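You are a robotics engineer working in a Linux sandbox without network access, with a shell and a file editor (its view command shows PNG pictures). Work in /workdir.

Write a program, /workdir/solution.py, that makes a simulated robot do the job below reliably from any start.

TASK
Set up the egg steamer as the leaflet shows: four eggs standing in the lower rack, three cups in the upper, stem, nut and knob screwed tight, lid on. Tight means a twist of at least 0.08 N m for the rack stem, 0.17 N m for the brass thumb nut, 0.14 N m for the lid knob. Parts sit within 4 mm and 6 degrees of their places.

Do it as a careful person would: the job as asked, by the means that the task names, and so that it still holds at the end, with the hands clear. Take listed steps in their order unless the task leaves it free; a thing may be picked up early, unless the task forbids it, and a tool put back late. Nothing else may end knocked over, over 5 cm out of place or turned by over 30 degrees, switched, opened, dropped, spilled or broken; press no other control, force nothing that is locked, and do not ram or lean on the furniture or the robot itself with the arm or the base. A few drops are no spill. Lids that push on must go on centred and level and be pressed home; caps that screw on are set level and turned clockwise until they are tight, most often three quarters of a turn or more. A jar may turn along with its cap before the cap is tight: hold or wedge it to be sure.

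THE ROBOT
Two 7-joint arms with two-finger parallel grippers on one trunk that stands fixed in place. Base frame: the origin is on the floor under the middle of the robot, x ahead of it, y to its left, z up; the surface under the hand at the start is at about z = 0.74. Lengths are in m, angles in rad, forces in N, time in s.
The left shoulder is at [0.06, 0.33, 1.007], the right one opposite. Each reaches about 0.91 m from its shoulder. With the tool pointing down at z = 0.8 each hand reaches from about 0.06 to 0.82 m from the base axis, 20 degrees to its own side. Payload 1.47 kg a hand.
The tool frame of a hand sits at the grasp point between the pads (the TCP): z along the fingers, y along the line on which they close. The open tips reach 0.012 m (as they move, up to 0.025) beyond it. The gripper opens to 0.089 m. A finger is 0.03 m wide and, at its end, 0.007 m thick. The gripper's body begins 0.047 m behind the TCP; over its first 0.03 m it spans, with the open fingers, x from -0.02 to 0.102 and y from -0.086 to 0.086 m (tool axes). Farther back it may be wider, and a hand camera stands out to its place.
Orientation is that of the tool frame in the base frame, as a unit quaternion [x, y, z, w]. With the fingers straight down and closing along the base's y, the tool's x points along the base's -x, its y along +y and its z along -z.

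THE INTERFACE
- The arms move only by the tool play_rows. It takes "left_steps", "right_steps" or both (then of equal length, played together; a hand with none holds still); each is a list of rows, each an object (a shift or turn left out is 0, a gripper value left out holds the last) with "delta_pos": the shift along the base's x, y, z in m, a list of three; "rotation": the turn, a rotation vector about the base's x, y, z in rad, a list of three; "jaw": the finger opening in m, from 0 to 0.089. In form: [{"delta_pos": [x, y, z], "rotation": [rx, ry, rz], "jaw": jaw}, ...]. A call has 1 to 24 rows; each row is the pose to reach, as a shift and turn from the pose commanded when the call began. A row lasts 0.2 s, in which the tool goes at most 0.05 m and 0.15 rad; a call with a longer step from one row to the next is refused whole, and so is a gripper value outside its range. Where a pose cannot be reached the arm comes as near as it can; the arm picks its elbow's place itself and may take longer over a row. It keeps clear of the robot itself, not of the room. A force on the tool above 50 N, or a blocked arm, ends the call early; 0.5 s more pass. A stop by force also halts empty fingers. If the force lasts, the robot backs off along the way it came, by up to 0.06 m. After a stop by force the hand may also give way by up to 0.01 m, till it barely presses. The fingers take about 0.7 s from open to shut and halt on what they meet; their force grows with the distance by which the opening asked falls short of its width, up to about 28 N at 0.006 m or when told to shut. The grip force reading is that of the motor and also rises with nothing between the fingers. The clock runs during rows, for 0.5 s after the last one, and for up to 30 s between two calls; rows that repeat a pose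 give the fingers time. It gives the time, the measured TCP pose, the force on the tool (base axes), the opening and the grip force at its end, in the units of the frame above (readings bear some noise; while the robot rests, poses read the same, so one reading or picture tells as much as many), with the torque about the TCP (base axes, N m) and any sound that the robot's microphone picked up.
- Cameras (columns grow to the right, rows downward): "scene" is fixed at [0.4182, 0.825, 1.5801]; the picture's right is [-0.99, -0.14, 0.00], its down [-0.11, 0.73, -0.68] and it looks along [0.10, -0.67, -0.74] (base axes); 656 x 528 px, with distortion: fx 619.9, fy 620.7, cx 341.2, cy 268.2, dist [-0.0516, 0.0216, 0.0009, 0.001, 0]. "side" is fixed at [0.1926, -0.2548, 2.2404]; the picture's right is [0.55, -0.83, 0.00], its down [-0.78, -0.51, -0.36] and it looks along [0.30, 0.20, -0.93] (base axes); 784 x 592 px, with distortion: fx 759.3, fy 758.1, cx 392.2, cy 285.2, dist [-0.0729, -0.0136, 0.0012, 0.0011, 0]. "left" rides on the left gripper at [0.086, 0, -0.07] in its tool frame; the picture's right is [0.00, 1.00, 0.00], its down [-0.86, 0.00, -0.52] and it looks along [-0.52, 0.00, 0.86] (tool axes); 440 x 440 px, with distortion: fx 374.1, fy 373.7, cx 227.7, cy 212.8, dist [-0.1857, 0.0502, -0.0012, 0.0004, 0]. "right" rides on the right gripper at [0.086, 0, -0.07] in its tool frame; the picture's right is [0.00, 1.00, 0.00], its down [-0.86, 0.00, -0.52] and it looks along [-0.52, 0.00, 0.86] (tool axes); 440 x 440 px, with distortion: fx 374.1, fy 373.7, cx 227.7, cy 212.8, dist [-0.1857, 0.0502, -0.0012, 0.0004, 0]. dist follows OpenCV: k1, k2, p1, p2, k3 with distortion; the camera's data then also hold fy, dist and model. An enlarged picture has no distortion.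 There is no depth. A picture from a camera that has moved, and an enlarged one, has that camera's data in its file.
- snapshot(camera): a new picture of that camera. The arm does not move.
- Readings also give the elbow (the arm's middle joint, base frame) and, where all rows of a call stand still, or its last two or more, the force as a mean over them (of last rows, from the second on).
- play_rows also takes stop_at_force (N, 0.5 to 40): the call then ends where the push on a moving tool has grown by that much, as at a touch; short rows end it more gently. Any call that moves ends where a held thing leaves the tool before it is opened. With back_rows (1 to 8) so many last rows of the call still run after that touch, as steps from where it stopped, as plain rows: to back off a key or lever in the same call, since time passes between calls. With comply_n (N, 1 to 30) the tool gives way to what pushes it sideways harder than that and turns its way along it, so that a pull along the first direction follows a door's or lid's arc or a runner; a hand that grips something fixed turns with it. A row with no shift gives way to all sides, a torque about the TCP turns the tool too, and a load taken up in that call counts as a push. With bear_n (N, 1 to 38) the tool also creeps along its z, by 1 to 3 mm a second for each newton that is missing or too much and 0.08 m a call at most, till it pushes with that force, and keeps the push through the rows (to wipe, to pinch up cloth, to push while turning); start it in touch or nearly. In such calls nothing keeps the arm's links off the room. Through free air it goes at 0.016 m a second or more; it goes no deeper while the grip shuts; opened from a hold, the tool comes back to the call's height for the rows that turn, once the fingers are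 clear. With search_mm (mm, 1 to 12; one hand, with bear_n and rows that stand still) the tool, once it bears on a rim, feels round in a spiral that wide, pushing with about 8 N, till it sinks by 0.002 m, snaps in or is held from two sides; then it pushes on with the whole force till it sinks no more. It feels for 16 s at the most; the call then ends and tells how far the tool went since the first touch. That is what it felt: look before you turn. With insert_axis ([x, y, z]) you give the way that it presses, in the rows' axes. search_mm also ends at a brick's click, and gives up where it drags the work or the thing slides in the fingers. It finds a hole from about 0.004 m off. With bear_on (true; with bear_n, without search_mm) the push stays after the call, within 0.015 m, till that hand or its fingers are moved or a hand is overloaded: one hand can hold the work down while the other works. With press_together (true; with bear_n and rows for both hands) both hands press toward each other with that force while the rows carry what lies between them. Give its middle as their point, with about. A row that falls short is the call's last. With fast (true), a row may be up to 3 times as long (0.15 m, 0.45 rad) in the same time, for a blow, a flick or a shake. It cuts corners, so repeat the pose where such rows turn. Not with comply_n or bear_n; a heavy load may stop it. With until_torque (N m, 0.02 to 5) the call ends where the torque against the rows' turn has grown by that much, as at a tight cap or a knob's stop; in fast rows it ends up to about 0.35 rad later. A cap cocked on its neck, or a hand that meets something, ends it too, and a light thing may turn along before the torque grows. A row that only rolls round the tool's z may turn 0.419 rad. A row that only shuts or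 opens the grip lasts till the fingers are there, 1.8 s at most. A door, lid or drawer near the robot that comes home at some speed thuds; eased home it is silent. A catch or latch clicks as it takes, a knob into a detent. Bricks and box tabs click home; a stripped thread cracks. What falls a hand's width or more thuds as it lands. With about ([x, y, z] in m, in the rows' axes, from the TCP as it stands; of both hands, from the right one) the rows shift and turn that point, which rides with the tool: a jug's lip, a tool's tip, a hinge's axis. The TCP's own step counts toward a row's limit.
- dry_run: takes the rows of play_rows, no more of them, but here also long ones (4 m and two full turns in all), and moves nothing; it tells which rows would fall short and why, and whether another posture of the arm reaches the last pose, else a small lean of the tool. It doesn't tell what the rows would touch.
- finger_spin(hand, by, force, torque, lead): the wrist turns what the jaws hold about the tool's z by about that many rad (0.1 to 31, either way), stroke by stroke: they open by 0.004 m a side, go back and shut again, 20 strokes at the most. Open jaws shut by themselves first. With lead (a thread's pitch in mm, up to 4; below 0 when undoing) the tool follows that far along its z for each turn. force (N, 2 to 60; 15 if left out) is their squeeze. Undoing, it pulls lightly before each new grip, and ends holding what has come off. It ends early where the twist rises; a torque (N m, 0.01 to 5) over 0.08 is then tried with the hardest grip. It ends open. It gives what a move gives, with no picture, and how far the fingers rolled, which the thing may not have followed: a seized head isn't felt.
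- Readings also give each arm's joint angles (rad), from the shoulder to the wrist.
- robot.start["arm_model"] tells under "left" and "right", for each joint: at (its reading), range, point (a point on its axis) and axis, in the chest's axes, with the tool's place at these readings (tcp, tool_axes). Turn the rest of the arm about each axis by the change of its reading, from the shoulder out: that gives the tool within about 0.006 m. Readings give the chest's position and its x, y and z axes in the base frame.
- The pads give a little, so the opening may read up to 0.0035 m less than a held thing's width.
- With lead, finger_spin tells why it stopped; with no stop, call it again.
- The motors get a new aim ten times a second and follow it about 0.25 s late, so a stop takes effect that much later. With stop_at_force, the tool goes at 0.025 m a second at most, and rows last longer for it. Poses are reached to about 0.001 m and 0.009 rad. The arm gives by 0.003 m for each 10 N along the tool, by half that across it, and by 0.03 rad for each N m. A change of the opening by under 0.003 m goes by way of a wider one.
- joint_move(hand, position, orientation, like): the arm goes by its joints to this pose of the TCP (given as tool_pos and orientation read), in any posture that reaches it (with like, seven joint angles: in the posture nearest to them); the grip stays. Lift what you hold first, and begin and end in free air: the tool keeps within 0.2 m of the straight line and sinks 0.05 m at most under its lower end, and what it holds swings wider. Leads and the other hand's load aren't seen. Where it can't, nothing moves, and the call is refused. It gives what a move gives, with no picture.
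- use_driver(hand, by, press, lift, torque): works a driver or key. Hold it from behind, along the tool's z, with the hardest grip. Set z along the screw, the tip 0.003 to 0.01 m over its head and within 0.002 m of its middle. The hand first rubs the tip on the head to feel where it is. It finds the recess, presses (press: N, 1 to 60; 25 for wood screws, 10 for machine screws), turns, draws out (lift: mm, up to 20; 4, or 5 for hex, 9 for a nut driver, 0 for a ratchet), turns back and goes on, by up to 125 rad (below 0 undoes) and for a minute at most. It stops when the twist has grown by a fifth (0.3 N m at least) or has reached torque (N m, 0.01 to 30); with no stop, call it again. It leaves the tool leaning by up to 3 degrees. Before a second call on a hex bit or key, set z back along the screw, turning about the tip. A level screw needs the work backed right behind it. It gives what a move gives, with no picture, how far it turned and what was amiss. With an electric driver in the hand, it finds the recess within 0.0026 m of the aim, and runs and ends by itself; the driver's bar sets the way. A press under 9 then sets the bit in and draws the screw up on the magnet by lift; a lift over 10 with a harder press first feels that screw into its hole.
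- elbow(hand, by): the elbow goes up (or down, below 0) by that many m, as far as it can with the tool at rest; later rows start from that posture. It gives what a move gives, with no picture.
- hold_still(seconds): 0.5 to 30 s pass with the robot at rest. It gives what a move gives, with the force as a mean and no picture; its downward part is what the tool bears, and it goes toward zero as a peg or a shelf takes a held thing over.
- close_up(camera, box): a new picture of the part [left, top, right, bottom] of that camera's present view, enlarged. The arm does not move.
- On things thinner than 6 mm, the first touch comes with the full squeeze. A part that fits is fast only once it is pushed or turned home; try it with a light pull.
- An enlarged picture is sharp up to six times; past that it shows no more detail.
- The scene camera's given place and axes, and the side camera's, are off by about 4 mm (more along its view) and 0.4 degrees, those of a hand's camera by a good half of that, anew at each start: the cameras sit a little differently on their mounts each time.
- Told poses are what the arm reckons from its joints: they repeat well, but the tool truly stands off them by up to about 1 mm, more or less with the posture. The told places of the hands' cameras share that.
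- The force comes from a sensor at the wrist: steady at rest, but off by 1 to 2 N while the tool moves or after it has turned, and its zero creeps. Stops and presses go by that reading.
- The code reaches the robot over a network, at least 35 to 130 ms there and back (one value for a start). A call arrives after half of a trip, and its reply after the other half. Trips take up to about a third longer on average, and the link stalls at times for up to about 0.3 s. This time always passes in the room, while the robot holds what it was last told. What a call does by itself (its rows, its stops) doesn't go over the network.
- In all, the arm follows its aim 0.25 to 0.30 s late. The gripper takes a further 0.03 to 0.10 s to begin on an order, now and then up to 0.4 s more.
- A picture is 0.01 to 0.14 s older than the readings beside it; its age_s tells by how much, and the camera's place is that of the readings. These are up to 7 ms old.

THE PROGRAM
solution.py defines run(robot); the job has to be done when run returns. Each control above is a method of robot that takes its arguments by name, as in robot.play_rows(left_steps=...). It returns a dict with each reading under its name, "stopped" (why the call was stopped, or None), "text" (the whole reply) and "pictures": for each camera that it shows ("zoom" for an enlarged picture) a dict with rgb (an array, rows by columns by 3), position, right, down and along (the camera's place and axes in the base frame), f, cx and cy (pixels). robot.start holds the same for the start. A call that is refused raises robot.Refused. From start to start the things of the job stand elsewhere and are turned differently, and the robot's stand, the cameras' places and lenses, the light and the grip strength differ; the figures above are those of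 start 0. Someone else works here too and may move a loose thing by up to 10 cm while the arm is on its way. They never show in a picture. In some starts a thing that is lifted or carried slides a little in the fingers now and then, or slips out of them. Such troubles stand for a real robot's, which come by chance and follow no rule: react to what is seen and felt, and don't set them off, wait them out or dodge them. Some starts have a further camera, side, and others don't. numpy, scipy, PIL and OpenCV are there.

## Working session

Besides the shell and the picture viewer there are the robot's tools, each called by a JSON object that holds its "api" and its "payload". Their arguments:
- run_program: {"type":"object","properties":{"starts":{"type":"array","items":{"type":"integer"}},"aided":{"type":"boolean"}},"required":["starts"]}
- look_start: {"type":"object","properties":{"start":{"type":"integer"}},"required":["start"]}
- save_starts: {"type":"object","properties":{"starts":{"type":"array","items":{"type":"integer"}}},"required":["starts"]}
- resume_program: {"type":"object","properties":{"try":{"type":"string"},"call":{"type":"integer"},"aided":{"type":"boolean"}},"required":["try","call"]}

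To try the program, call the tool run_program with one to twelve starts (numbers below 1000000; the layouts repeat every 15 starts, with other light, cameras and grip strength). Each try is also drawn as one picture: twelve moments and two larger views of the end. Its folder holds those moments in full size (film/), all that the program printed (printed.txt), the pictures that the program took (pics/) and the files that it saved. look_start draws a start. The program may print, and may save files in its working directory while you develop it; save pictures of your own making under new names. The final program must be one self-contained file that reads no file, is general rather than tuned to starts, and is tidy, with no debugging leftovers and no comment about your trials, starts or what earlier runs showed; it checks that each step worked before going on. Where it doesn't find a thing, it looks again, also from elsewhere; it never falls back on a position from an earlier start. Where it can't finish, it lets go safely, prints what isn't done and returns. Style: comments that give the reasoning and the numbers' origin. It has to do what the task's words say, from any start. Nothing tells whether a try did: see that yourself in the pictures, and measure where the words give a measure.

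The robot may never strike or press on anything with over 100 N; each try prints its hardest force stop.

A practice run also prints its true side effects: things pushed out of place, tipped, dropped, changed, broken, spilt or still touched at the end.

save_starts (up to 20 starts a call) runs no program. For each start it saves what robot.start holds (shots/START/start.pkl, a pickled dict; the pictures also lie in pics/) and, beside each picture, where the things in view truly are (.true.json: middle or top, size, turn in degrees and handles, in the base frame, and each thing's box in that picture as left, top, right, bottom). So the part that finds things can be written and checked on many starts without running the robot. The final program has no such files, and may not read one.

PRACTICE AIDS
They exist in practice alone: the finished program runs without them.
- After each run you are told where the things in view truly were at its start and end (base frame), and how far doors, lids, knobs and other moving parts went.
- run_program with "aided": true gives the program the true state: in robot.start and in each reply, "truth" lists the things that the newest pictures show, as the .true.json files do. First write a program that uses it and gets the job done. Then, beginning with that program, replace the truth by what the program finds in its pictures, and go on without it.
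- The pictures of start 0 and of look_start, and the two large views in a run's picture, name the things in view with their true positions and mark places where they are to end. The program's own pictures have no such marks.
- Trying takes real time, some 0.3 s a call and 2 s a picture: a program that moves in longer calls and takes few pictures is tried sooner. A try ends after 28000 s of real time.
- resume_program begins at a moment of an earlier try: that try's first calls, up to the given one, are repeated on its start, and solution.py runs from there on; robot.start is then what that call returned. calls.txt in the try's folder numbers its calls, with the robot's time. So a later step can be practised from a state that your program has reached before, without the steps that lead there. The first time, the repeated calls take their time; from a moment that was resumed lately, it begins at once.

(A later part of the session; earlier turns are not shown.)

```bash
cd /workdir; cat dev/src/40_job.py
```

```text
# ---------------------------------------------------------------------------------------------------------------
# The job.
# ---------------------------------------------------------------------------------------------------------------

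CRUISE = TABLE + 0.09  # above the tallest loose thing, wherever someone may have put it
# A chamfer takes a part from about 1.5 mm off, so these tries leave no gap out to 5 mm.
POKES = [np.zeros(3)] + [radius * MM * level(heading * DEG) for radius, step in ((2, 60), (4, 40))
                         for heading in np.arange(0, 360, step)]
TIGHT = {STEM: 0.08, NUT: 0.17, KNOB: 0.14}
SEATED, FIRM = 0.06, 0.24  # N m. A thread runs at 0.04 at most, so FIRM is enough for all three.
# Pushes to try while tightening, in N. Steel on steel holds about 0.016 N m for each, and the pads bear some 20 N in all.
PUSHES = {STEM: (7, 10, 5), NUT: (10, 13, 8, 15), KNOB: (12, 15, 10, 17)}


def viewpoint(point, distance, axes):
    """The tool's pose that has the point in the middle of its camera's picture."""
    return Pose(point - axes @ (CAMERA.p + distance * CAMERA.axis), axes)


class Job:
    def __init__(self, robot):
        self.arms = [Arm(robot, side) for side in ("left", "right")]
        for arm in self.arms:
            arm.calibrate(robot.start["pictures"][arm.side])
        self.scene = Scene()
        self.built = []  # the pot, and all that has its place in it
        self.tight = []
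        self.lost = {}  # for a kind of part: the one that has gone missing, as it was last seen

    # Moving -----------------------------------------------------------------------------------------------------

    def carried(self, arm, opening):
        """Points on the hand and its load, in the tool's frame."""
        points = hand_points(round(arm.width, 2), round(opening, 2))[0]
        return np.vstack([points, arm.load.pose.out(arm.load.shape.skin(0.01))]) if arm.load else points

    def go(self, arm, *stops, **options):
        stopped = arm.move(*stops, **options)
        if stopped:
            raise Setback(stopped)

    def travel(self, arm, goal, opening=None):
        """Goes to the goal, or as far above it as is clear of everything. It leaves straight upward and flies no higher
        than it must, so that what slips doesn't fall far."""
        relief, points = self.scene.relief(), self.carried(arm, opening or arm.width)
        path = [arm.pose] + arm.paced(arm.pose, goal, 0.04)
        needed = np.array([pose.p[2] + relief.lack(pose.out(points), WIDE) for pose in path])
        for k, pose in enumerate(path):
            if min(np.linalg.norm((pose.p - end.p)[:2]) for end in (arm.pose, goal)) > 0.06:
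                needed[k] = max(needed[k], pose.p[2] + CRUISE - pose.out(points)[:, 2].min())
        end = goal.shifted(UP * max(needed[-1] - goal.p[2], 0))
        needed = np.max([needed, np.r_[needed[1:], 0], np.r_[0, needed[:-1]]], 0)
        needed = np.minimum(np.maximum.accumulate(needed), np.maximum.accumulate(needed[::-1])[::-1])
        path = [pose.shifted(UP * max(height - pose.p[2], 0)) for pose, height in zip(path, needed)]
        arm.parked = False
        if path[0].p[2] > arm.pose.p[2] + 3 * MM:
            self.go(arm, path[0], shift=0.02)
        self.go(arm, *path[1:], end, jaw=opening)
        arm.raise_elbow()
        if arm.off(end) > 2 * MM:
            self.go(arm, end)
        if arm.off(end) > 3 * MM:
            raise Setback(f"the {arm.side} arm falls short")

    def station(self, arm):
        """Where an idle hand waits, out of the other's way."""
        return Pose([0.50, arm.sign * 0.33, 1.0], tool_axes(arm.sign * 110 * DEG, -25 * DEG))

    def other(self, arm):
        return self.arms[1 - self.arms.index(arm)]

    def park(self, arm):
        if not arm.parked:
            self.travel(arm, self.station(arm), OPEN)
            if abs(arm.joints[2]) > 1.5 or arm.joints[5] < 0:  # the shoulder or the wrist has gone over
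                arm.unfold(self.station(arm))
            arm.parked = True

    # Looking ----------------------------------------------------------------------------------------------------

    def overview(self, shift=0.0):
        """Pictures of the whole table from 0.4 m above it, each hand taking its own side."""
        views = []
        for arm in self.arms:
            for k, (x, y, lean) in enumerate(((0.50, 0.45, 22), (0.62, 0.42, 43), (0.62, 0.14, 43), (0.50, 0.09, 22),
                                              (0.54, 0.27, 22))):
                pose = Pose([x + shift, arm.sign * (y - shift), 1.075], tool_axes(0, lean * DEG))
                if k == 0 and not arm.parked:
                    arm.unfold(pose)
                else:
                    self.go(arm, pose, jaw=OPEN)
                views.append(arm.look())
            self.go(arm, self.station(arm))
            arm.parked = True
            views.append(arm.look())
        return views

    def survey(self):
        views = self.overview()
        mounts = self.scene.survey(views)
        for arm in self.arms:
            arm.mount = mounts[arm.side]
            arm.wood = np.median([view.wood for view in views if view.side == arm.side], 0)
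        pot = self.find(POT)
        pot.pose = upright(pot.pose.p, wrap(pot.pose.yaw, np.pi))
        self.built.append(pot)

    def look_at(self, arm, thing, like, views=(), distance=None):
        """A close view of the thing with the tool turned about `like` that, and from another side than `views`."""
        self.park(self.other(arm))
        relief, shape, points = self.scene.relief(), thing.shape, self.carried(arm, OPEN)
        others = [other for other in self.scene.besides(thing) if other.apart(thing) < 0.2]
        top = thing.pose.out(shape.skin(shape.radius / 2))
        top = top[top[:, 2] > thing.middle[2]]

        def cost(pose):
            sight = pose.R @ CAMERA.axis
            alike = sum(10 * ramp(-angle_between(sight, view.camera.axis), -40 * DEG, -20 * DEG) for view in views)
            twist = arm.posture(pose)[1]  # twisting the forearm swings the elbow out
            return 0.3 * strain(arm, pose) + twist + np.linalg.norm(turn_of(pose.R @ like.T)) + alike

        def hindrance(pose):
            hidden = np.any([other.shape.hides(other.pose.into(top), other.pose.into(pose.out(CAMERA.p)))
                             for other in others], 0) if shape.radius < 0.05 else 0
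            return 4 * np.mean(hidden) + max(relief.lack(pose.out(points), WIDE), 0) / 0.01

        poses = [viewpoint(thing.middle, distance or 0.15 + 1.3 * shape.radius, tool_axes(heading, lean * DEG))
                 for heading in HEADINGS for lean in (0, 15, 30, 45)]
        poses = sorted(((cost(pose), pose) for pose in poses), key=lambda pair: pair[0])[:24]
        self.travel(arm, min(poses, key=lambda pair: pair[0] + hindrance(pair[1]))[1], OPEN)
        return arm.look()

    def look_round(self, thing):
        """Two views of all that lies within some 15 cm of the thing."""
        arm = self.arms[int(thing.middle[1] < 0)]
        views = []
        for _ in range(2):
            views.append(self.look_at(arm, thing, tool_axes(arm.bearing(thing.middle), STRAIGHT_DOWN), views, 0.34))
        return views

    def find(self, shape):
        """A loose part of this kind. One that has gone missing is sought where it was last seen, then everywhere."""
        wanted = {shape: NEEDED[shape]}
        if shape in self.lost:
            lost = self.lost.pop(shape)
            self.scene.take_in(self.look_round(lost), wanted, near=lost.middle, lying=True)
        for shift in (0.04, -0.03, None):
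            loose = [thing for thing in self.scene.all(shape) if thing not in self.built]
            if loose:
                return min(loose, key=lambda thing: thing.pose.tilt + sum(map(thing.apart, self.built[:1])))
            if shift is None:
                raise Failure(f"the {shape.name} is nowhere to be seen")
            for arm in self.arms if self.built else ():
                self.park(arm)
            self.scene.take_in(self.overview(shift), wanted, 0.25, lying=True)

    def lose(self, thing):
        self.lost[thing.shape] = thing
        self.scene.things = self.scene.besides(thing)

    def follow_pot(self):
        """Finds the pot again after someone has moved it. What is in it has gone along."""
        pot, views = self.built[0], self.look_round(self.built[0])
        found = max((self.scene.standing(POT, pose, views) for pose in self.scene.spots(POT, views, [], 4, pot.middle)),
                    key=lambda thing: thing.score, default=Thing(POT, pot.pose))
        if found.score > FOUND:
            moved = upright(found.pose.p, pot.pose.yaw + wrap(found.pose.yaw - pot.pose.yaw, np.pi)) @ pot.pose.inverse()
            for thing in self.built:
                thing.pose = moved @ thing.pose

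    def examine(self, arm, thing, like):
        """Looks closely where the thing was last seen, and puts its pose right."""
        views = [self.look_at(arm, thing, like)]
        found = self.scene.refit(thing, views)
        if thing.shape is EGG or found.pose.tilt > 10 * DEG or found.score < SURE:
            views.append(self.look_at(arm, thing, like, views))
            found = self.scene.refit(thing, views)
        if found.score < FOUND:
            self.follow_pot() if thing in self.built else self.lose(thing)
            raise Setback(f"the {thing.shape.name} isn't where it was")
        thing.pose, thing.score = found.pose, found.score
        return views

    def check_hold(self, arm, view):
        """The pads centre a part between them, so the picture has only to tell where it sits along them. That shows
        well across the line of sight, and not along it: a small shift is put down to the take, a large one to a slide,
        which goes downward."""
        shape, pose, closing = arm.load.shape, view.tool @ arm.load.pose, view.tool.R[:, 1]

        def fitted(pose, way, priors):
            way = unit(way - (way @ closing) * closing)
            return fit(shape, pose, [view], priors, axes=np.transpose([way, closing, np.cross(way, closing)]))

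        across = np.cross(closing, pose.out(UP * shape.grip.height) - view.camera.p)
        found = fitted(pose, across, (1.5, 0.7, 0, 0.5, 0.7, 0.5))
        poses = [pose.turned(turn(closing * angle), view.tool.p) for angle in span(15 * DEG, 3 * DEG)]
        poses = best_match(shape, poses, -np.arange(0, 20.1, 1.5)[:, None] * MM * UP, [view], 1.5 * MM, keep=3)
        slid = max((fitted(pose, UP, (3, 0.7, 0, 0.7, 3, 0.7)) for pose in poses), key=lambda thing: thing.score)
        if slid.score > found.score + 0.1 or (slid.score > found.score - 0.05 and
                                              pose.out(shape.middle)[2] - slid.middle[2] > 2.5 * MM):
            found = slid
        if found.score < 0.25:
            raise Setback(f"the {shape.name} isn't in the hand as it should be")
        arm.load.pose = view.tool.inverse() @ found.pose

    def misfit(self, arm, thing, place):
        """Looks how far the part is off its place, as a share of the 4 mm and 6 degrees that the task allows."""
        views, shape = self.examine(arm, thing, arm.pose.R), thing.shape
        if shape.radius > 0.05:
            thing.pose = fit(shape, thing.pose, views, (2, 2, 1, 2, 2, 1), self.scene.besides(thing)).pose
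            self.recheck(place.on, views)
        off = np.linalg.norm((thing.middle - place.pose.out(shape.middle))[:2])
        return max(off / (4 * MM), max(thing.pose.tilt, abs(place.skew(shape, thing.pose))) / (6 * DEG))

    def recheck(self, thing, views, held=()):
        """Puts right, by a millimetre or two, a thing that the views show in part."""
        found = fit(thing.shape, thing.pose, views, (2, 2, 0, 0, 0, 1), self.scene.besides(thing) + list(held))
        if found.score > FOUND:
            thing.pose = found.pose

    # Handling ---------------------------------------------------------------------------------------------------

    def stops(self, thing, relief):
        """Places to stand the thing for a better hold: a free holder for an egg, else the bare table near the robot."""
        holders = [Place(holder, UP * 3 * MM) for holder in self.scene.all(EGG_HOLDER) if thing.shape is EGG
                   and all(egg.apart(holder) > 0.03 for egg in self.scene.all(EGG))]
        bare = (relief.heights < TABLE + MM) & self.scene.known
        clear = cv2.distanceTransform(bare.astype(np.uint8), cv2.DIST_L2, 3) * CELL - thing.shape.radius
        spots = grid(np.arange(0.34, 0.7, 0.01), span(0.5, 0.01), [TABLE])
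        spots = spots[clear[cells(spots)] > 0.015]
        merit = np.minimum(clear[cells(spots)], 0.05) - 0.05 * np.linalg.norm(spots - self.built[0].pose.p, axis=1)
        merit -= 0.02 * np.linalg.norm(spots - thing.middle, axis=1)
        return holders + [Place(Thing(None, Pose(spot)), np.zeros(3)) for spot in spots[np.argsort(-merit)[:1]]]

    def choose(self, thing, place, handled):
        """The plan for the thing: straight to its place or, where that is far more awkward, to a stop on the way. A cloth
        is soft and its height is a guess, so the hand may come closer to it if nothing else will do."""
        for clutter in (1.0, 0.5, 0.1):
            relief = self.scene.relief([thing], clutter)
            plan = plan_move(self.arms, thing, place, relief, True)
            if not plan or (plan.cost > 6 and not handled):
                for stop in self.stops(thing, relief):
                    better = plan_move(self.arms, thing, stop, relief, False, plan.cost - 3.5 if plan else np.inf)
                    if better:
                        return better
            if plan:
                return plan
        raise Setback(f"no hold for the {thing.shape.name}")

    def clasp(self, arm, shape, opening):
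        """Shuts the fingers on a part. An egg gets about 15 N, as 5 mm less is asked than its width reads."""
        arm.grip(shape.grip.width - 6.5 * MM if shape.grip.gentle else 0)
        if not arm.grips(shape):
            arm.grip(max(opening, arm.width + 4 * MM))
            raise Setback(f"the fingers missed the {shape.name}")

    def take(self, plan, wary):
        arm, thing = plan.arm, plan.thing
        self.park(self.other(arm))
        self.travel(arm, plan.take, plan.take_opening)
        found = fit(thing.shape, thing.pose, [arm.look()], (3, 3, 0, 0, 0, 0), self.scene.besides(thing))
        if wary and (found.score < 0.2 or found.apart(thing) > 4 * MM):
            raise Setback(f"the {thing.shape.name} has moved")
        self.go(arm, plan.take, stop_at_force=3)
        self.clasp(arm, thing.shape, plan.take_opening)
        arm.load = Thing(thing.shape, arm.pose.inverse() @ thing.pose)
        self.scene.things.remove(thing)

    def aimed(self, plan):
        """The tool's pose that sets the part on its place, now that it is known how it sits in the hand."""
        held = plan.arm.load.pose
        pose = plan.put @ held
        pose = pose.turned(swing(pose.axis, plan.aim.axis))
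        pose = pose.turned(turn(-UP * plan.place.skew(plan.thing.shape, pose)))
        return Pose(plan.place.pose.p + plan.rest, pose.R) @ held.inverse()

    def touch(self, arm, tool, entry, force):
        """Lowers the load from a little above where it may engage. Gives how far above `tool` it came to rest."""
        above = tool.shifted(UP * max(entry + 4 * MM, arm.pose.p[2] - tool.p[2]))
        self.go(arm, Pose([*arm.pose.p[:2], above.p[2]], arm.pose.R), above, shift=0.01)
        height = arm.lower(tool, entry, force)
        if not arm.grips(arm.load.shape):
            raise Setback(f"the {arm.load.shape.name} has slipped")
        return height

    def put(self, plan):
        """Sets the part down by feel. Where it lands on a rim or a stud, it is lifted and tried again a little aside:
        sliding it about would drag the loose racks along."""
        arm, thing, place = plan.arm, plan.thing, plan.place
        self.travel(arm, plan.put.shifted(UP * (place.entry + 0.035)))
        view = arm.look()
        self.check_hold(arm, view)
        if place.on.shape:
            self.recheck(place.on, [view], [Thing(thing.shape, view.tool @ arm.load.pose)])
        tool, top, sink = self.aimed(plan), place.entry, place.entry - place.thread
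        if 0 < sink < 5 * MM:  # heights are only good to a millimetre or two, so feel the stud's top first
            top = self.touch(arm, tool.shifted(6 * MM * tool.R[:, 1]), top, 4)
        enough = top - sink + (min(sink / 2, 3 * MM) or 3 * MM)
        for aside in POKES if sink else POKES[:1]:
            height = self.touch(arm, tool.shifted(aside), top, 2.5 if thing.shape.grip.gentle else 4)
            if enough < height < top - 1.5 * MM:  # on the chamfer, or rubbing
                height = arm.lower(tool.shifted(aside), top, 6)
            if height < enough:
                return self.release(plan, place.pose.p[2] + plan.rest[2] + place.thread)
        raise Setback(f"the {thing.shape.name} doesn't go down")

    def release(self, plan, height):
        arm, thing = plan.arm, plan.thing
        pose = arm.pose @ arm.load.pose
        arm.grip(plan.put_opening)
        thing.pose, arm.load = Pose([*pose.p[:2], height], pose.R), None
        self.scene.things.append(thing)

    def set_down(self, arm):
        """Stands what the hand still holds on a free spot. What it has lost will be sought."""
        thing, relief, plans = Thing(arm.load.shape, arm.pose @ arm.load.pose), self.scene.relief(), []
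        if not arm.grips(thing.shape):
            arm.load = None
            return self.lose(thing)
        righted = thing.pose.turned(swing(thing.pose.axis, UP)) if thing.pose.tilt < 30 * DEG else thing.pose
        for stop in self.stops(thing, relief):
            pose = righted.shifted(stop.pose.p - [*righted.p[:2], thing.shape.lowest(righted)])
            tools = [pose.turned(turn(UP * heading)) @ arm.load.pose.inverse() for heading in HEADINGS]
            cost, gaps = costs([arm], tools, thing.shape.grip.width, relief)
            k = cost.argmin()
            plans.append(Plan(cost[0, k], arm, thing, stop, (arm.pose, tools[k]), (0, gaps[k])))
        self.put(min(plans, key=lambda plan: plan.cost))

    def recover(self):
        for arm in self.arms:
            if arm.load:
                self.set_down(arm)

    def bring(self, shape, place):
        """Brings a part to its place, by way of a stop if need be, and again if it doesn't sit right."""
        thing, handled, doubt = None, False, False
        for attempt in range(8):
            try:
                self.recover()
                if thing not in self.scene.things:
                    thing = self.find(shape)
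                plan = self.choose(thing, place, handled)
                if doubt or shape.radius > 0.05:  # a large part hides its place from the camera
                    self.examine(plan.arm, place.on, plan.put.R)
                self.examine(plan.arm, thing, plan.take.R)
                plan = self.choose(thing, place, handled)
                self.take(plan, wary=attempt < 4)
                doubt = True
                self.put(plan)
                handled, doubt = True, False
                if plan.place is place and self.misfit(plan.arm, thing, place) < 0.7:
                    thing.place = place
                    self.built.append(thing)
                    return thing
            except Setback as setback:
                print("Trying again:", setback)
        raise Failure(f"the {shape.name} can't be brought to its place")

    # Screwing ---------------------------------------------------------------------------------------------------

    def press(self, arm, newtons):
        """Pressing on a part keeps its base from turning along. The arm is springy: aiming 1 mm too low pushes with
        1.15 N, and pushes straight down if the aim also lies a third of that nearer to the shoulder."""
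        way = (-UP - level(arm.bearing(arm.pose.p)) / 3) * newtons / 1.15 * MM
        arm.play([{"delta_pos": (way * share).tolist()} for share in (0.5, 1)])

    def stroke(self, arm, shape, start, opening, newtons=7):
        """Turns the part down its thread by 220 degrees, and tells whether it may have met its seat. The sensor's zero
        drifts by up to 0.1 N m as the hand turns, so the stop is set above that."""
        self.go(arm, start)
        self.clasp(arm, shape, opening)
        self.press(arm, newtons)
        stopped = arm.play([{"rotation": [0, 0, -0.16 * k]} for k in range(1, 25)], until_torque=0.12)["stopped"]
        twist = arm.torque[2]
        if not stopped:
            self.press(arm, -newtons)
        arm.grip(opening)
        return stopped or twist - arm.torque[2] > SEATED

    def tighten(self, arm, shape, start, opening, newtons):
        """Turns on in steps of 2 degrees till the twist is FIRM or has stopped growing. Gives the twist, read against the
        sensor's zero in the same posture."""
        self.go(arm, start)
        zero, twists = arm.torque[2], []
        self.clasp(arm, shape, opening)
        self.press(arm, newtons)
        while len(twists) < 30:
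            arm.play([{"rotation": [0, 0, -0.04]}])
            twists.append(arm.torque[2])
            still_running = len(twists) > 5 and max(twists) < zero + SEATED
            if twists[-1] > zero + FIRM or len(twists) - np.argmax(twists) > 6 or still_running:
                break
        self.press(arm, -newtons)
        arm.grip(opening)
        return max(twists) - arm.torque[2]

    def drive(self, arm, shape, tool, opening):
        """Runs the part down and tightens it. Too light a push lets its base turn along and too hard a one makes the
        pads slip, so several are tried. The thread keeps the most twist that it has had, less what it takes to run."""
        self.travel(arm, tool(1.9), opening)
        self.go(arm, tool(1.9), stop_at_force=4)
        pushes, tries, most = PUSHES[shape], 0, 0.0
        for _ in range(24):  # twice what the longest thread takes
            if self.stroke(arm, shape, tool(1.9), opening):
                twist = self.tighten(arm, shape, tool(0.8), opening, pushes[tries % len(pushes)])
                tries, most = tries + int(twist > SEATED), max(most, twist)
                if most > TIGHT[shape] + (0.05 if tries < len(pushes) else 0.015):
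                    return self.tight.append(shape)
        raise Failure(f"the {shape.name} doesn't get tight")

    def straighten(self, arm, part, tool, opening, home):
        """Lifts what the part is screwed to just clear by it, and sets it down on its place."""
        base = part.place.on
        tool = tool.shifted((base.pose.p - tool.p) * [1, 1, 0])
        self.travel(arm, tool, opening)
        self.go(arm, tool, stop_at_force=3)
        self.clasp(arm, part.shape, opening)
        back, shift = turn(-UP * home.skew(base.shape, base.pose)), (home.pose.p - base.pose.p) * [1, 1, 0]
        goal = tool.turned(back).shifted(shift)
        self.go(arm, tool.shifted(UP * 7 * MM), goal.shifted(UP * 7 * MM), shift=2 * MM)
        arm.lower(goal, 0, 3)
        arm.grip(opening)
        base.pose = base.pose.turned(back).shifted(shift)

    def screw(self, part, round_it):
        """Screws the part tight. Its base may turn and wander with that, and is then set right in what is round it."""
        shape, base, pot = part.shape, part.place.on, self.built[0]
        hold, opening = holds(shape, [0.0])[0][2], shape.grip.width + 14 * MM

        def tool(arm, roll):
            """On the pot's axis, as the part works its way onto the axis that it is turned about."""
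            return upright([*pot.pose.p[:2], part.place.pose.p[2]], arm.bearing(pot.pose.p) + roll) @ hold

        arm = min(self.arms, key=lambda arm: strain(arm, tool(arm, 0)) + 0.5 * arm.parked)
        for attempt in range(6):
            try:
                self.park(self.other(arm))
                if shape not in self.tight:
                    if attempt:
                        self.examine(arm, base, tool(arm, 0).R)
                    self.drive(arm, shape, functools.partial(tool, arm), opening)
                home = Place(round_it, UP * (base.pose.p - round_it.pose.p)[2], yaw=pot.pose.yaw - round_it.pose.yaw)
                misfit = self.misfit(arm, base, home)
                part.pose = part.place.pose
                if misfit < 0.45 + 0.1 * attempt:
                    return
                self.straighten(arm, part, tool(arm, 0), opening, home)
            except Setback as setback:
                print("Trying again:", setback)
        raise Failure(f"the {shape.name} can't be screwed on as it should be")

    def assemble(self):
        """The leaflet's steps. The heights follow from the parts' outlines; an egg sinks 9.6 mm into its hole. The nut
        takes more twist than the pads can give the stem, and so turns that on by some 3 degrees, and the cup rack too."""
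        pot = self.built[0]
        rack = self.bring(EGG_RACK, Place(pot, UP * 5 * MM))
        stem = self.bring(STEM, Place(rack, UP * 40.5 * MM, entry=11, thread=3))
        self.screw(stem, pot)
        for hole in EGG_RACK.hole_centres():
            self.bring(EGG, Place(rack, hole - UP * 9.6 * MM))
        ring = self.bring(RING, Place(pot, UP * 46 * MM, entry=6))
        yaw = pot.pose.yaw - stem.pose.yaw + rack.place.skew(EGG_RACK, rack.pose) + 3 * DEG
        upper = self.bring(CUP_RACK, Place(stem, UP * 51.8 * MM, entry=25, yaw=yaw))
        self.screw(self.bring(NUT, Place(upper, UP * 16 * MM, entry=9.5, thread=6.5)), ring)
        for hole in CUP_RACK.hole_centres():
            self.bring(CUP, Place(upper, hole - UP * 15.5 * MM))
        lid = self.bring(LID, Place(ring, UP * 72 * MM, entry=6))
        self.screw(self.bring(KNOB, Place(lid, UP * 31 * MM, entry=11, thread=3)), ring)

    def retire(self):
        """Lets go of whatever is held, on the table if it can, else on what is below it, and takes the hands away."""
        for arm in self.arms:
            for step in (self.set_down, self.give_up_load, self.park):
                try:
                    if arm.load or step == self.park:
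                        step(arm)
                except Setback as setback:
                    print("While letting go:", setback)

    def give_up_load(self, arm):
        arm.move(arm.pose.shifted(UP * (TABLE - 0.005 - arm.load.shape.lowest(arm.pose @ arm.load.pose))), shift=2 * MM,
                 stop_at_force=3)
        arm.grip(arm.width + 2 * GAPS[0])
        arm.load = None

    def undone(self):
        missing = {shape: count - sum(thing.shape is shape for thing in self.built) for shape, count in NEEDED.items()}
        return ([f"{count} {shape.name} to be put in place" for shape, count in missing.items() if count and shape is not POT]
                + [f"the {shape.name} to be screwed tight" for shape in TIGHT if shape not in self.tight])


def run(robot):
    job = Job(robot)
    try:
        job.survey()
        job.assemble()
        print("The steamer is set up.")
    except (Setback, Failure) as failure:
        print(f"Stopped, as {failure}. Not done:", "; ".join(job.undone()) or "the last check")
    job.retire()
```

```bash
cd /workdir; cat dev/src/00_head.py dev/src/10_shapes.py dev/src/12_parts.py
```

```text
import functools
import itertools

import cv2
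import numpy as np
from scipy.spatial.transform import Rotation

MM = 1e-3
DEG = np.pi / 180
UP = np.array([0.0, 0.0, 1.0])


def unit(v):
    return v / np.maximum(np.linalg.norm(v, axis=-1, keepdims=True), 1e-12)


def turn(rotation_vector):
    return Rotation.from_rotvec(rotation_vector).as_matrix()


def turn_of(matrix):
    return Rotation.from_matrix(matrix).as_rotvec()


def wrap(angle, period=2 * np.pi):
    return (angle + period / 2) % period - period / 2


def level(heading):
    """The level unit vector with this heading."""
    return np.stack([np.cos(heading), np.sin(heading), 0 * heading], -1)


def heading_of(v):
    return np.arctan2(v[1], v[0])


def angle_between(a, b):
    return np.arctan2(np.linalg.norm(np.cross(a, b)), np.dot(a, b))


def swing(a, b):
    """The shortest turn that takes direction a to direction b."""
    axis = np.cross(a, b)
    if np.linalg.norm(axis) < 1e-9:
        axis = np.cross(a, [0.6, 0.8, 0.1])
    return turn(unit(axis) * angle_between(a, b))


class Pose:
    """A place p and an orientation R (its axes are the columns)."""

    def __init__(self, p, R=None):
        self.p = np.array(p, float)
        self.R = np.eye(3) if R is None else np.array(R, float)

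    def __matmul__(self, other):
        return Pose(self.p + self.R @ other.p, self.R @ other.R)

    def inverse(self):
        return Pose(-self.R.T @ self.p, self.R.T)

    def out(self, points):
        return np.asarray(points) @ self.R.T + self.p

    def into(self, points):
        return (np.asarray(points) - self.p) @ self.R

    def shifted(self, by):
        return Pose(self.p + by, self.R)

    def turned(self, R, about=None):
        about = self.p if about is None else about
        return Pose(about + R @ (self.p - about), R @ self.R)

    def toward(self, other, share):
        return Pose(self.p + share * (other.p - self.p), turn(share * turn_of(other.R @ self.R.T)) @ self.R)

    @property
    def axis(self):
        return self.R[:, 2]

    @property
    def tilt(self):
        return angle_between(self.axis, UP)

    @property
    def yaw(self):
        return heading_of((swing(self.axis, UP) @ self.R)[:, 0])


def upright(p, yaw=0.0):
    return Pose(p, turn(UP * yaw))


def ramp(value, low, high):
    return np.clip((value - low) / (high - low), 0, 1)


def grid(*axes):
    """All combinations of the values, as rows."""
    return np.stack(np.meshgrid(*axes, indexing="ij"), -1).reshape(-1, len(axes))


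def span(half, step):
    """Values from -half to half that include zero."""
    return np.arange(-round(half / step), round(half / step) + 1) * step


# ---------------------------------------------------------------------------------------------------------------
# The parts. All are turned shapes, so one outline (radius, height above the foot) gives a part's edges in a picture,
# what it hides, and the room that it takes. The figures, in mm, are measured in close views from several sides.
# ---------------------------------------------------------------------------------------------------------------

def dotted(a, b, spacing):
    count = int(np.ceil(np.linalg.norm(b - a) / spacing))
    return a + (b - a) * (np.arange(count)[:, None] + 0.5) / count


def wired(wires, spacing):
    """Points along straight edges, and the edges' directions."""
    points = [dotted(a, b, spacing) for a, b in wires]
    return np.vstack(points), unit(np.repeat(wires[:, 1] - wires[:, 0], [len(p) for p in points], 0))


class Shape:
    def __init__(self, name, outline, holes=None, wires=(), folds=0, skip=(), tint=None, rests=(), grip=None):
        """outline runs out along the foot, up the outside and back in. holes is (count, pitch radius, radius, height,
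        heading of the first). wires are further straight edges. The shape repeats `folds` times in a turn (0: it is
        round). skip lists corners of the outline that show no edge. tint names its colour, and rests are the tilts in
        degrees at which it lies when it has fallen over."""
        self.name, self.folds, self.tint, self.rests, self.grip = name, folds, tint, np.array(rests) * DEG, grip
        self.outline = np.array(outline, float) * MM
        self.holes, self.wires = holes, np.array(wires, float).reshape(-1, 2, 3) * MM
        self.radius, self.height = self.outline.max(0)
        self.middle = UP * self.height / 2
        self.start, self.step = self.outline, np.roll(self.outline, -1, 0) - self.outline
        self.normal = unit(self.step[:, ::-1] * [1, -1])
        self.real = 2 * self.start[:, 0] + self.step[:, 0] > 0  # all but the piece on the axis
        self.outer = self.real & (self.normal[:, 0] > -1e-6)
        before = np.roll(self.normal, 1, 0)
        sharp = ((before * self.normal).sum(1) < np.cos(32 * DEG)) & (self.start[:, 0] > 0)
        convex = before[:, 0] * self.normal[:, 1] > before[:, 1] * self.normal[:, 0]
        self.blunt = ~sharp & convex & self.outer & np.roll(self.outer, 1)
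        # An edge is a row: where it starts (radius, height, angle), how these change along it, and the way out of the
        # part there (radial, upward).
        self.circles = np.array([[*self.start[k], 0, 0, 0, 2 * np.pi, *unit(before[k] + self.normal[k])]
                                 for k in np.flatnonzero(sharp) if k not in skip]).reshape(-1, 8)

    def hole_centres(self):
        count, pitch, _, height, first = self.holes
        return level(first * DEG + np.arange(count) * 2 * np.pi / count) * pitch * MM + UP * height * MM

    def edges(self, eye, spacing, plain=False):
        """Points on the edges seen from `eye`, and the edges' directions there, all in the part's own frame. plain
        leaves out what depends on how the part is turned about its axis."""
        # A side shows as an outline where it turns away from the eye: `limit` round from the eye's direction. Where
        # that angle jumps at a blunt corner, the outline runs along the corner.
        nr, nz = np.maximum(self.normal[:, 0], 1e-6), self.normal[:, 1]
        cosine = (self.start[:, 0] - nz * (eye[2] - self.start[:, 1]) / nr) / max(np.hypot(eye[0], eye[1]), 1e-6)
        limit = np.arccos(np.clip(cosine, -1, 1))
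        sides = np.c_[self.start, limit, self.step, 0 * limit, self.normal][self.outer & (np.abs(cosine) < 1)]
        arcs = np.c_[self.start, limit, 0 * self.step, np.roll(limit, 1) - limit, self.normal][self.blunt]
        rows = np.vstack([sides, arcs])
        rows = np.vstack([self.circles, rows, rows * [1, 1, -1, 1, 1, -1, 1, 1]])
        centres = np.zeros((len(rows), 3))
        if self.holes and not plain:
            rows = np.vstack([rows] + [[self.holes[2] * MM, 0, 0, 0, 0, 2 * np.pi, 0, 1]] * self.holes[0])
            centres = np.vstack([centres, self.hole_centres()])
        slant = np.linalg.norm(unit(eye - self.middle)[:2])
        lengths = slant * np.hypot(rows[:, 3], rows[:, 4]) + np.abs(rows[:, 0] * rows[:, 5])
        counts = np.minimum(np.round(lengths / spacing + 0.1), 160).astype(int)
        row = np.repeat(np.arange(len(rows)), counts)
        share = (np.arange(len(row)) - (counts.cumsum() - counts)[row] + 0.5) / counts[row]
        r, z, angle = (rows[row, :3] + share[:, None] * rows[row, 3:6]).T[..., None]
        dr, dz, turning, nr, nz = rows[row, 3:].T[..., None]
        out = level(heading_of(eye) + angle[:, 0])
        points = centres[row] + r * out + z * UP
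        along = dr * out + dz * UP + turning * out[:, [1, 0, 2]] * [-1, 1, 0]
        outward = nr * out + nz * UP
        if len(self.wires) and not plain:
            more, ways = wired(self.wires, spacing)
            points, along, outward = np.vstack([points, more]), np.vstack([along, ways]), np.vstack([outward, 0 * more])
        seen = ~self.hides(points + 0.2 * MM * outward, eye)
        return points[seen], unit(along[seen])

    def hides(self, points, eye):
        """Whether the line from each point to the eye cuts one of the cones or flats that the outline sweeps."""
        d = eye - points
        a = (d[:, :2] ** 2).sum(1)[:, None]
        b = (points[:, :2] * d[:, :2]).sum(1)[:, None]
        c = (points[:, :2] ** 2).sum(1)[:, None]
        (r0, z0), (dr, dz) = self.start[self.real].T, self.step[self.real].T
        dz = np.where(np.abs(dz) < 1e-6, 1e-6, dz)
        # Along the ray, the share s of the outline's piece is linear in t, and so is the radius there.
        s0, s1 = (points[:, 2:] - z0) / dz, d[:, 2:] / dz
        e, f = r0 + dr * s0, dr * s1
        qa, qb, qc = a - f * f, b - e * f, c - e * e
        square = qb * qb - qa * qc
        hit = np.zeros(square.shape, bool)
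        for sign in (-1, 1):
            t = (-qb + sign * np.sqrt(np.maximum(square, 0))) / np.where(np.abs(qa) < 1e-15, 1e-15, qa)
            s = s0 + s1 * t
            hit |= (square > 0) & (t > 0) & (t < 1) & (s >= 0) & (s <= 1)
        return hit.any(1)

    @functools.lru_cache(None)
    def skin(self, spacing):
        """Points spread over the surface (own frame)."""
        points = [dotted(a, b, spacing) for a, b in self.wires]
        for start, step in zip(self.start[self.real], self.step[self.real]):
            count = int(np.ceil(np.linalg.norm(step) / spacing))
            for r, z in start + step * np.arange(count)[:, None] / count:
                around = max(1, int(np.ceil(2 * np.pi * r / spacing)))
                points.append(r * level(np.arange(around) * 2 * np.pi / around) + z * UP)
        return np.vstack(points)

    @property
    def inner(self):
        """Points that lie well within the outline from every side, and so show the part's colour."""
        return self.middle + 0.8 * (self.skin(self.radius / 3) - self.middle)

    def lowest(self, pose):
        """The height of the part's lowest point. The egg rack's legs are not in its outline, but its foot is theirs."""
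        return pose.p[2] + min((self.outline @ [-np.sin(pose.tilt), np.cos(pose.tilt)]).min(), 0)


class Board:
    """A flat thing with straight edges: its corners, the edges that show, and a rim that stands round it."""
    folds, tint, rests, middle, height = 1, "grey", (), np.zeros(3), 0.0

    def __init__(self, name, corners, wires):
        self.name, self.corners, self.wires = name, np.array(corners, float) * MM, np.array(wires, float) * MM
        self.radius = np.abs(self.corners[:, :2]).max()
        rim = wired(self.wires, 0.02)[0]
        self.inner = rim + 0.1 * (self.corners.mean(0) - rim)

    def covers(self, points):
        return ((points[..., :2] > self.corners[0, :2]) & (points[..., :2] < self.corners[2, :2])).all(-1)

    def edges(self, eye, spacing, plain=False):
        return wired(self.wires, 3 * spacing)

    def hides(self, points, eye):
        a, b, _, d = self.corners
        sight = eye - points
        share = ((a - points) @ np.cross(b - a, d - a)) / (sight @ np.cross(b - a, d - a) + 1e-12)
        on = (points + share[:, None] * sight - a) @ np.transpose([side / (side @ side) for side in (b - a, d - a)])
        return (share > 0.02) & (share < 1) & ((on > 0) & (on < 1)).all(1)

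    @functools.lru_cache(None)
    def skin(self, spacing):
        a, b, _, d = self.corners
        sheet = dotted(a, b, spacing)[:, None] + dotted(0 * a, d - a, spacing)
        return np.vstack([sheet.reshape(-1, 3)] + [dotted(a, b, spacing) for a, b in self.wires])
class Grip:
    """Where a part is held: across `width`, round the point `height` up its axis (or as far out as `wall`), which lies
    one of `depths` behind the fingertips; the deeper the better. The hand stays above `floor`, to clear the part's own
    plate. gentle: it is not to be squeezed hard."""

    def __init__(self, width, height, depths, wall=0, floor=-np.inf, gentle=False):
        self.width, self.height, self.depths, self.wall = width * MM, height * MM, np.array(depths) * MM, wall * MM
        self.floor, self.gentle = floor * MM, gentle


def egg_outline():
    """44 by 56 mm and widest 25.5 mm above the blunt end; the pointed half is slimmer than an ellipse."""
    low, high = np.linspace(0, np.pi / 2, 8), np.linspace(0, np.pi / 2, 9)[1:]
    return np.r_[np.c_[22 * np.sin(low), 25.5 - 25.5 * np.cos(low)],
                 np.c_[22 * np.cos(high) * (1 - 0.06 * np.sin(high)), 25.5 + 30.7 * np.sin(high)]].round(3)


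def stud(foot, top):
    """An M6 stud with its chamfer."""
    return [(3, foot), (3, top - 1), (2, top), (0, top)]


HANDLES = ([[(side * x, -13, 42), (side * x, 13, 42)] for side in (-1, 1) for x in (117.5, 123.5)]
           + [[(side * 93, y, 42), (side * 112, y, 42)] for side in (-1, 1) for y in (-29.5, -23.5, 23.5, 29.5)])

POT = Shape("pot", [(0, 0), (84, 0), (89, 8), (90.3, 52), (87.8, 52), (87, 5), (0, 5)], wires=HANDLES, folds=2,
            skip=(1, 2, 5))
EGG_RACK = Shape("egg rack", [(0, 12), (83, 12), (83, 15), (7.9, 15), (7.9, 40)] + stud(40, 51),
                 holes=(4, 51, 17.2, 15, 45), folds=4, skip=(1,), grip=Grip(16, 30, (10, 7, 4, 1), floor=17))
STEM = Shape("stem", [(0, 0), (7.4, 0), (7.4, 51.8)] + stud(51.8, 77), tint="grey", rests=(90,),
             grip=Grip(14.8, 38, (14, 9, 5, 3)))
EGG = Shape("egg", egg_outline(), tint="brown", rests=(35, 65, 100), grip=Grip(44, 25.5, (13, 11, 8.5, 6), gentle=True))
RING = Shape("ring", [(83.7, 0), (86.5, 0), (86.5, 6), (90.3, 6), (90.3, 78), (87.8, 78), (87.8, 10.5), (83.7, 10.5)],
             skip=(0, 1, 2), grip=Grip(2.5, 64, (15, 10), wall=89, floor=40))
CUP_RACK = Shape("cup rack", [(3.5, 0), (83, 0), (83, 3), (9, 3), (9, 16), (4.5, 16), (3.5, 15)],
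                 holes=(3, 49, 24.1, 3, 0), folds=3, skip=(0, 1, 6), grip=Grip(18, 11, (6, 4.5, 3, 1.5), floor=4.5))
NUT = Shape("nut", [(4, 0), (12.1, 0), (12.9, 0.8), (12.9, 12.3), (12.2, 13), (3.7, 13), (3.3, 12.3), (3.3, 0.7)],
            skip=(0, 1, 4, 6, 7), tint="yellow", rests=(90,), grip=Grip(26, 8.5, (6.5, 5, 3.5, 2)))
CUP = Shape("cup", [(0, 0), (19.2, 0), (24.2, 15.5), (27, 15.5), (27, 24.6), (24.5, 24.6), (18, 2.5), (0, 2.5)],
            tint="yellow", rests=(63, 180), grip=Grip(54, 21.5, (10, 4, 3, 2, 1)))
# The lid hangs by its stud: the boss under that stands too little above the glass to give a hold.
LID = Shape("lid", [(0, 0), (84, 0), (84, 6), (91.8, 6), (91.8, 9.7), (84.2, 9.7), (84.1, 9.6), (60, 17.5), (30, 23),
                    (11.7, 24.5), (11.7, 31)] + stud(31, 42), skip=(1, 2, 3, 6), grip=Grip(6, 38, (5.5, 4, 3), floor=31.5))
KNOB = Shape("knob", [(0, 0), (10.8, 0), (10.8, 12), (17.9, 16), (17.9, 23.2), (17.5, 24.6), (16.5, 25.6), (15.1, 26),
                      (0, 26)], skip=(2, 3), tint="black", rests=(66, 180), grip=Grip(35.8, 19.5, (11, 8, 6, 4)))

# What stands about them: the rings on the egg tray, the trays and the leaflet.
EGG_HOLDER = Shape("egg holder", [(17.3, 0), (20.3, 0), (20.3, 12.5), (17.3, 12.5)], skip=(0,), tint="grey")
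TRAY_FLOOR = 4 * MM
TRAY = Board("tray", [(-163, -158, 4), (163, -158, 4), (163, 158, 4), (-163, 158, 4)],
             [[(x, -152, 10), (x, 152, 10)] for x in (-164, -161, 161, 164)]
             + [[(-157, y, 10), (157, y, 10)] for y in (-159, -156, 156, 159)])
LEAFLET = Board("leaflet", [(-30, -212, 5), (-30, 212, 5), (155, 212, 260), (155, -212, 260)],
                [[(-30, -212, 5), (-30, 212, 5)]] + [[(-30, y, 5), (44, y, 107)] for y in (-212, 212)])
```

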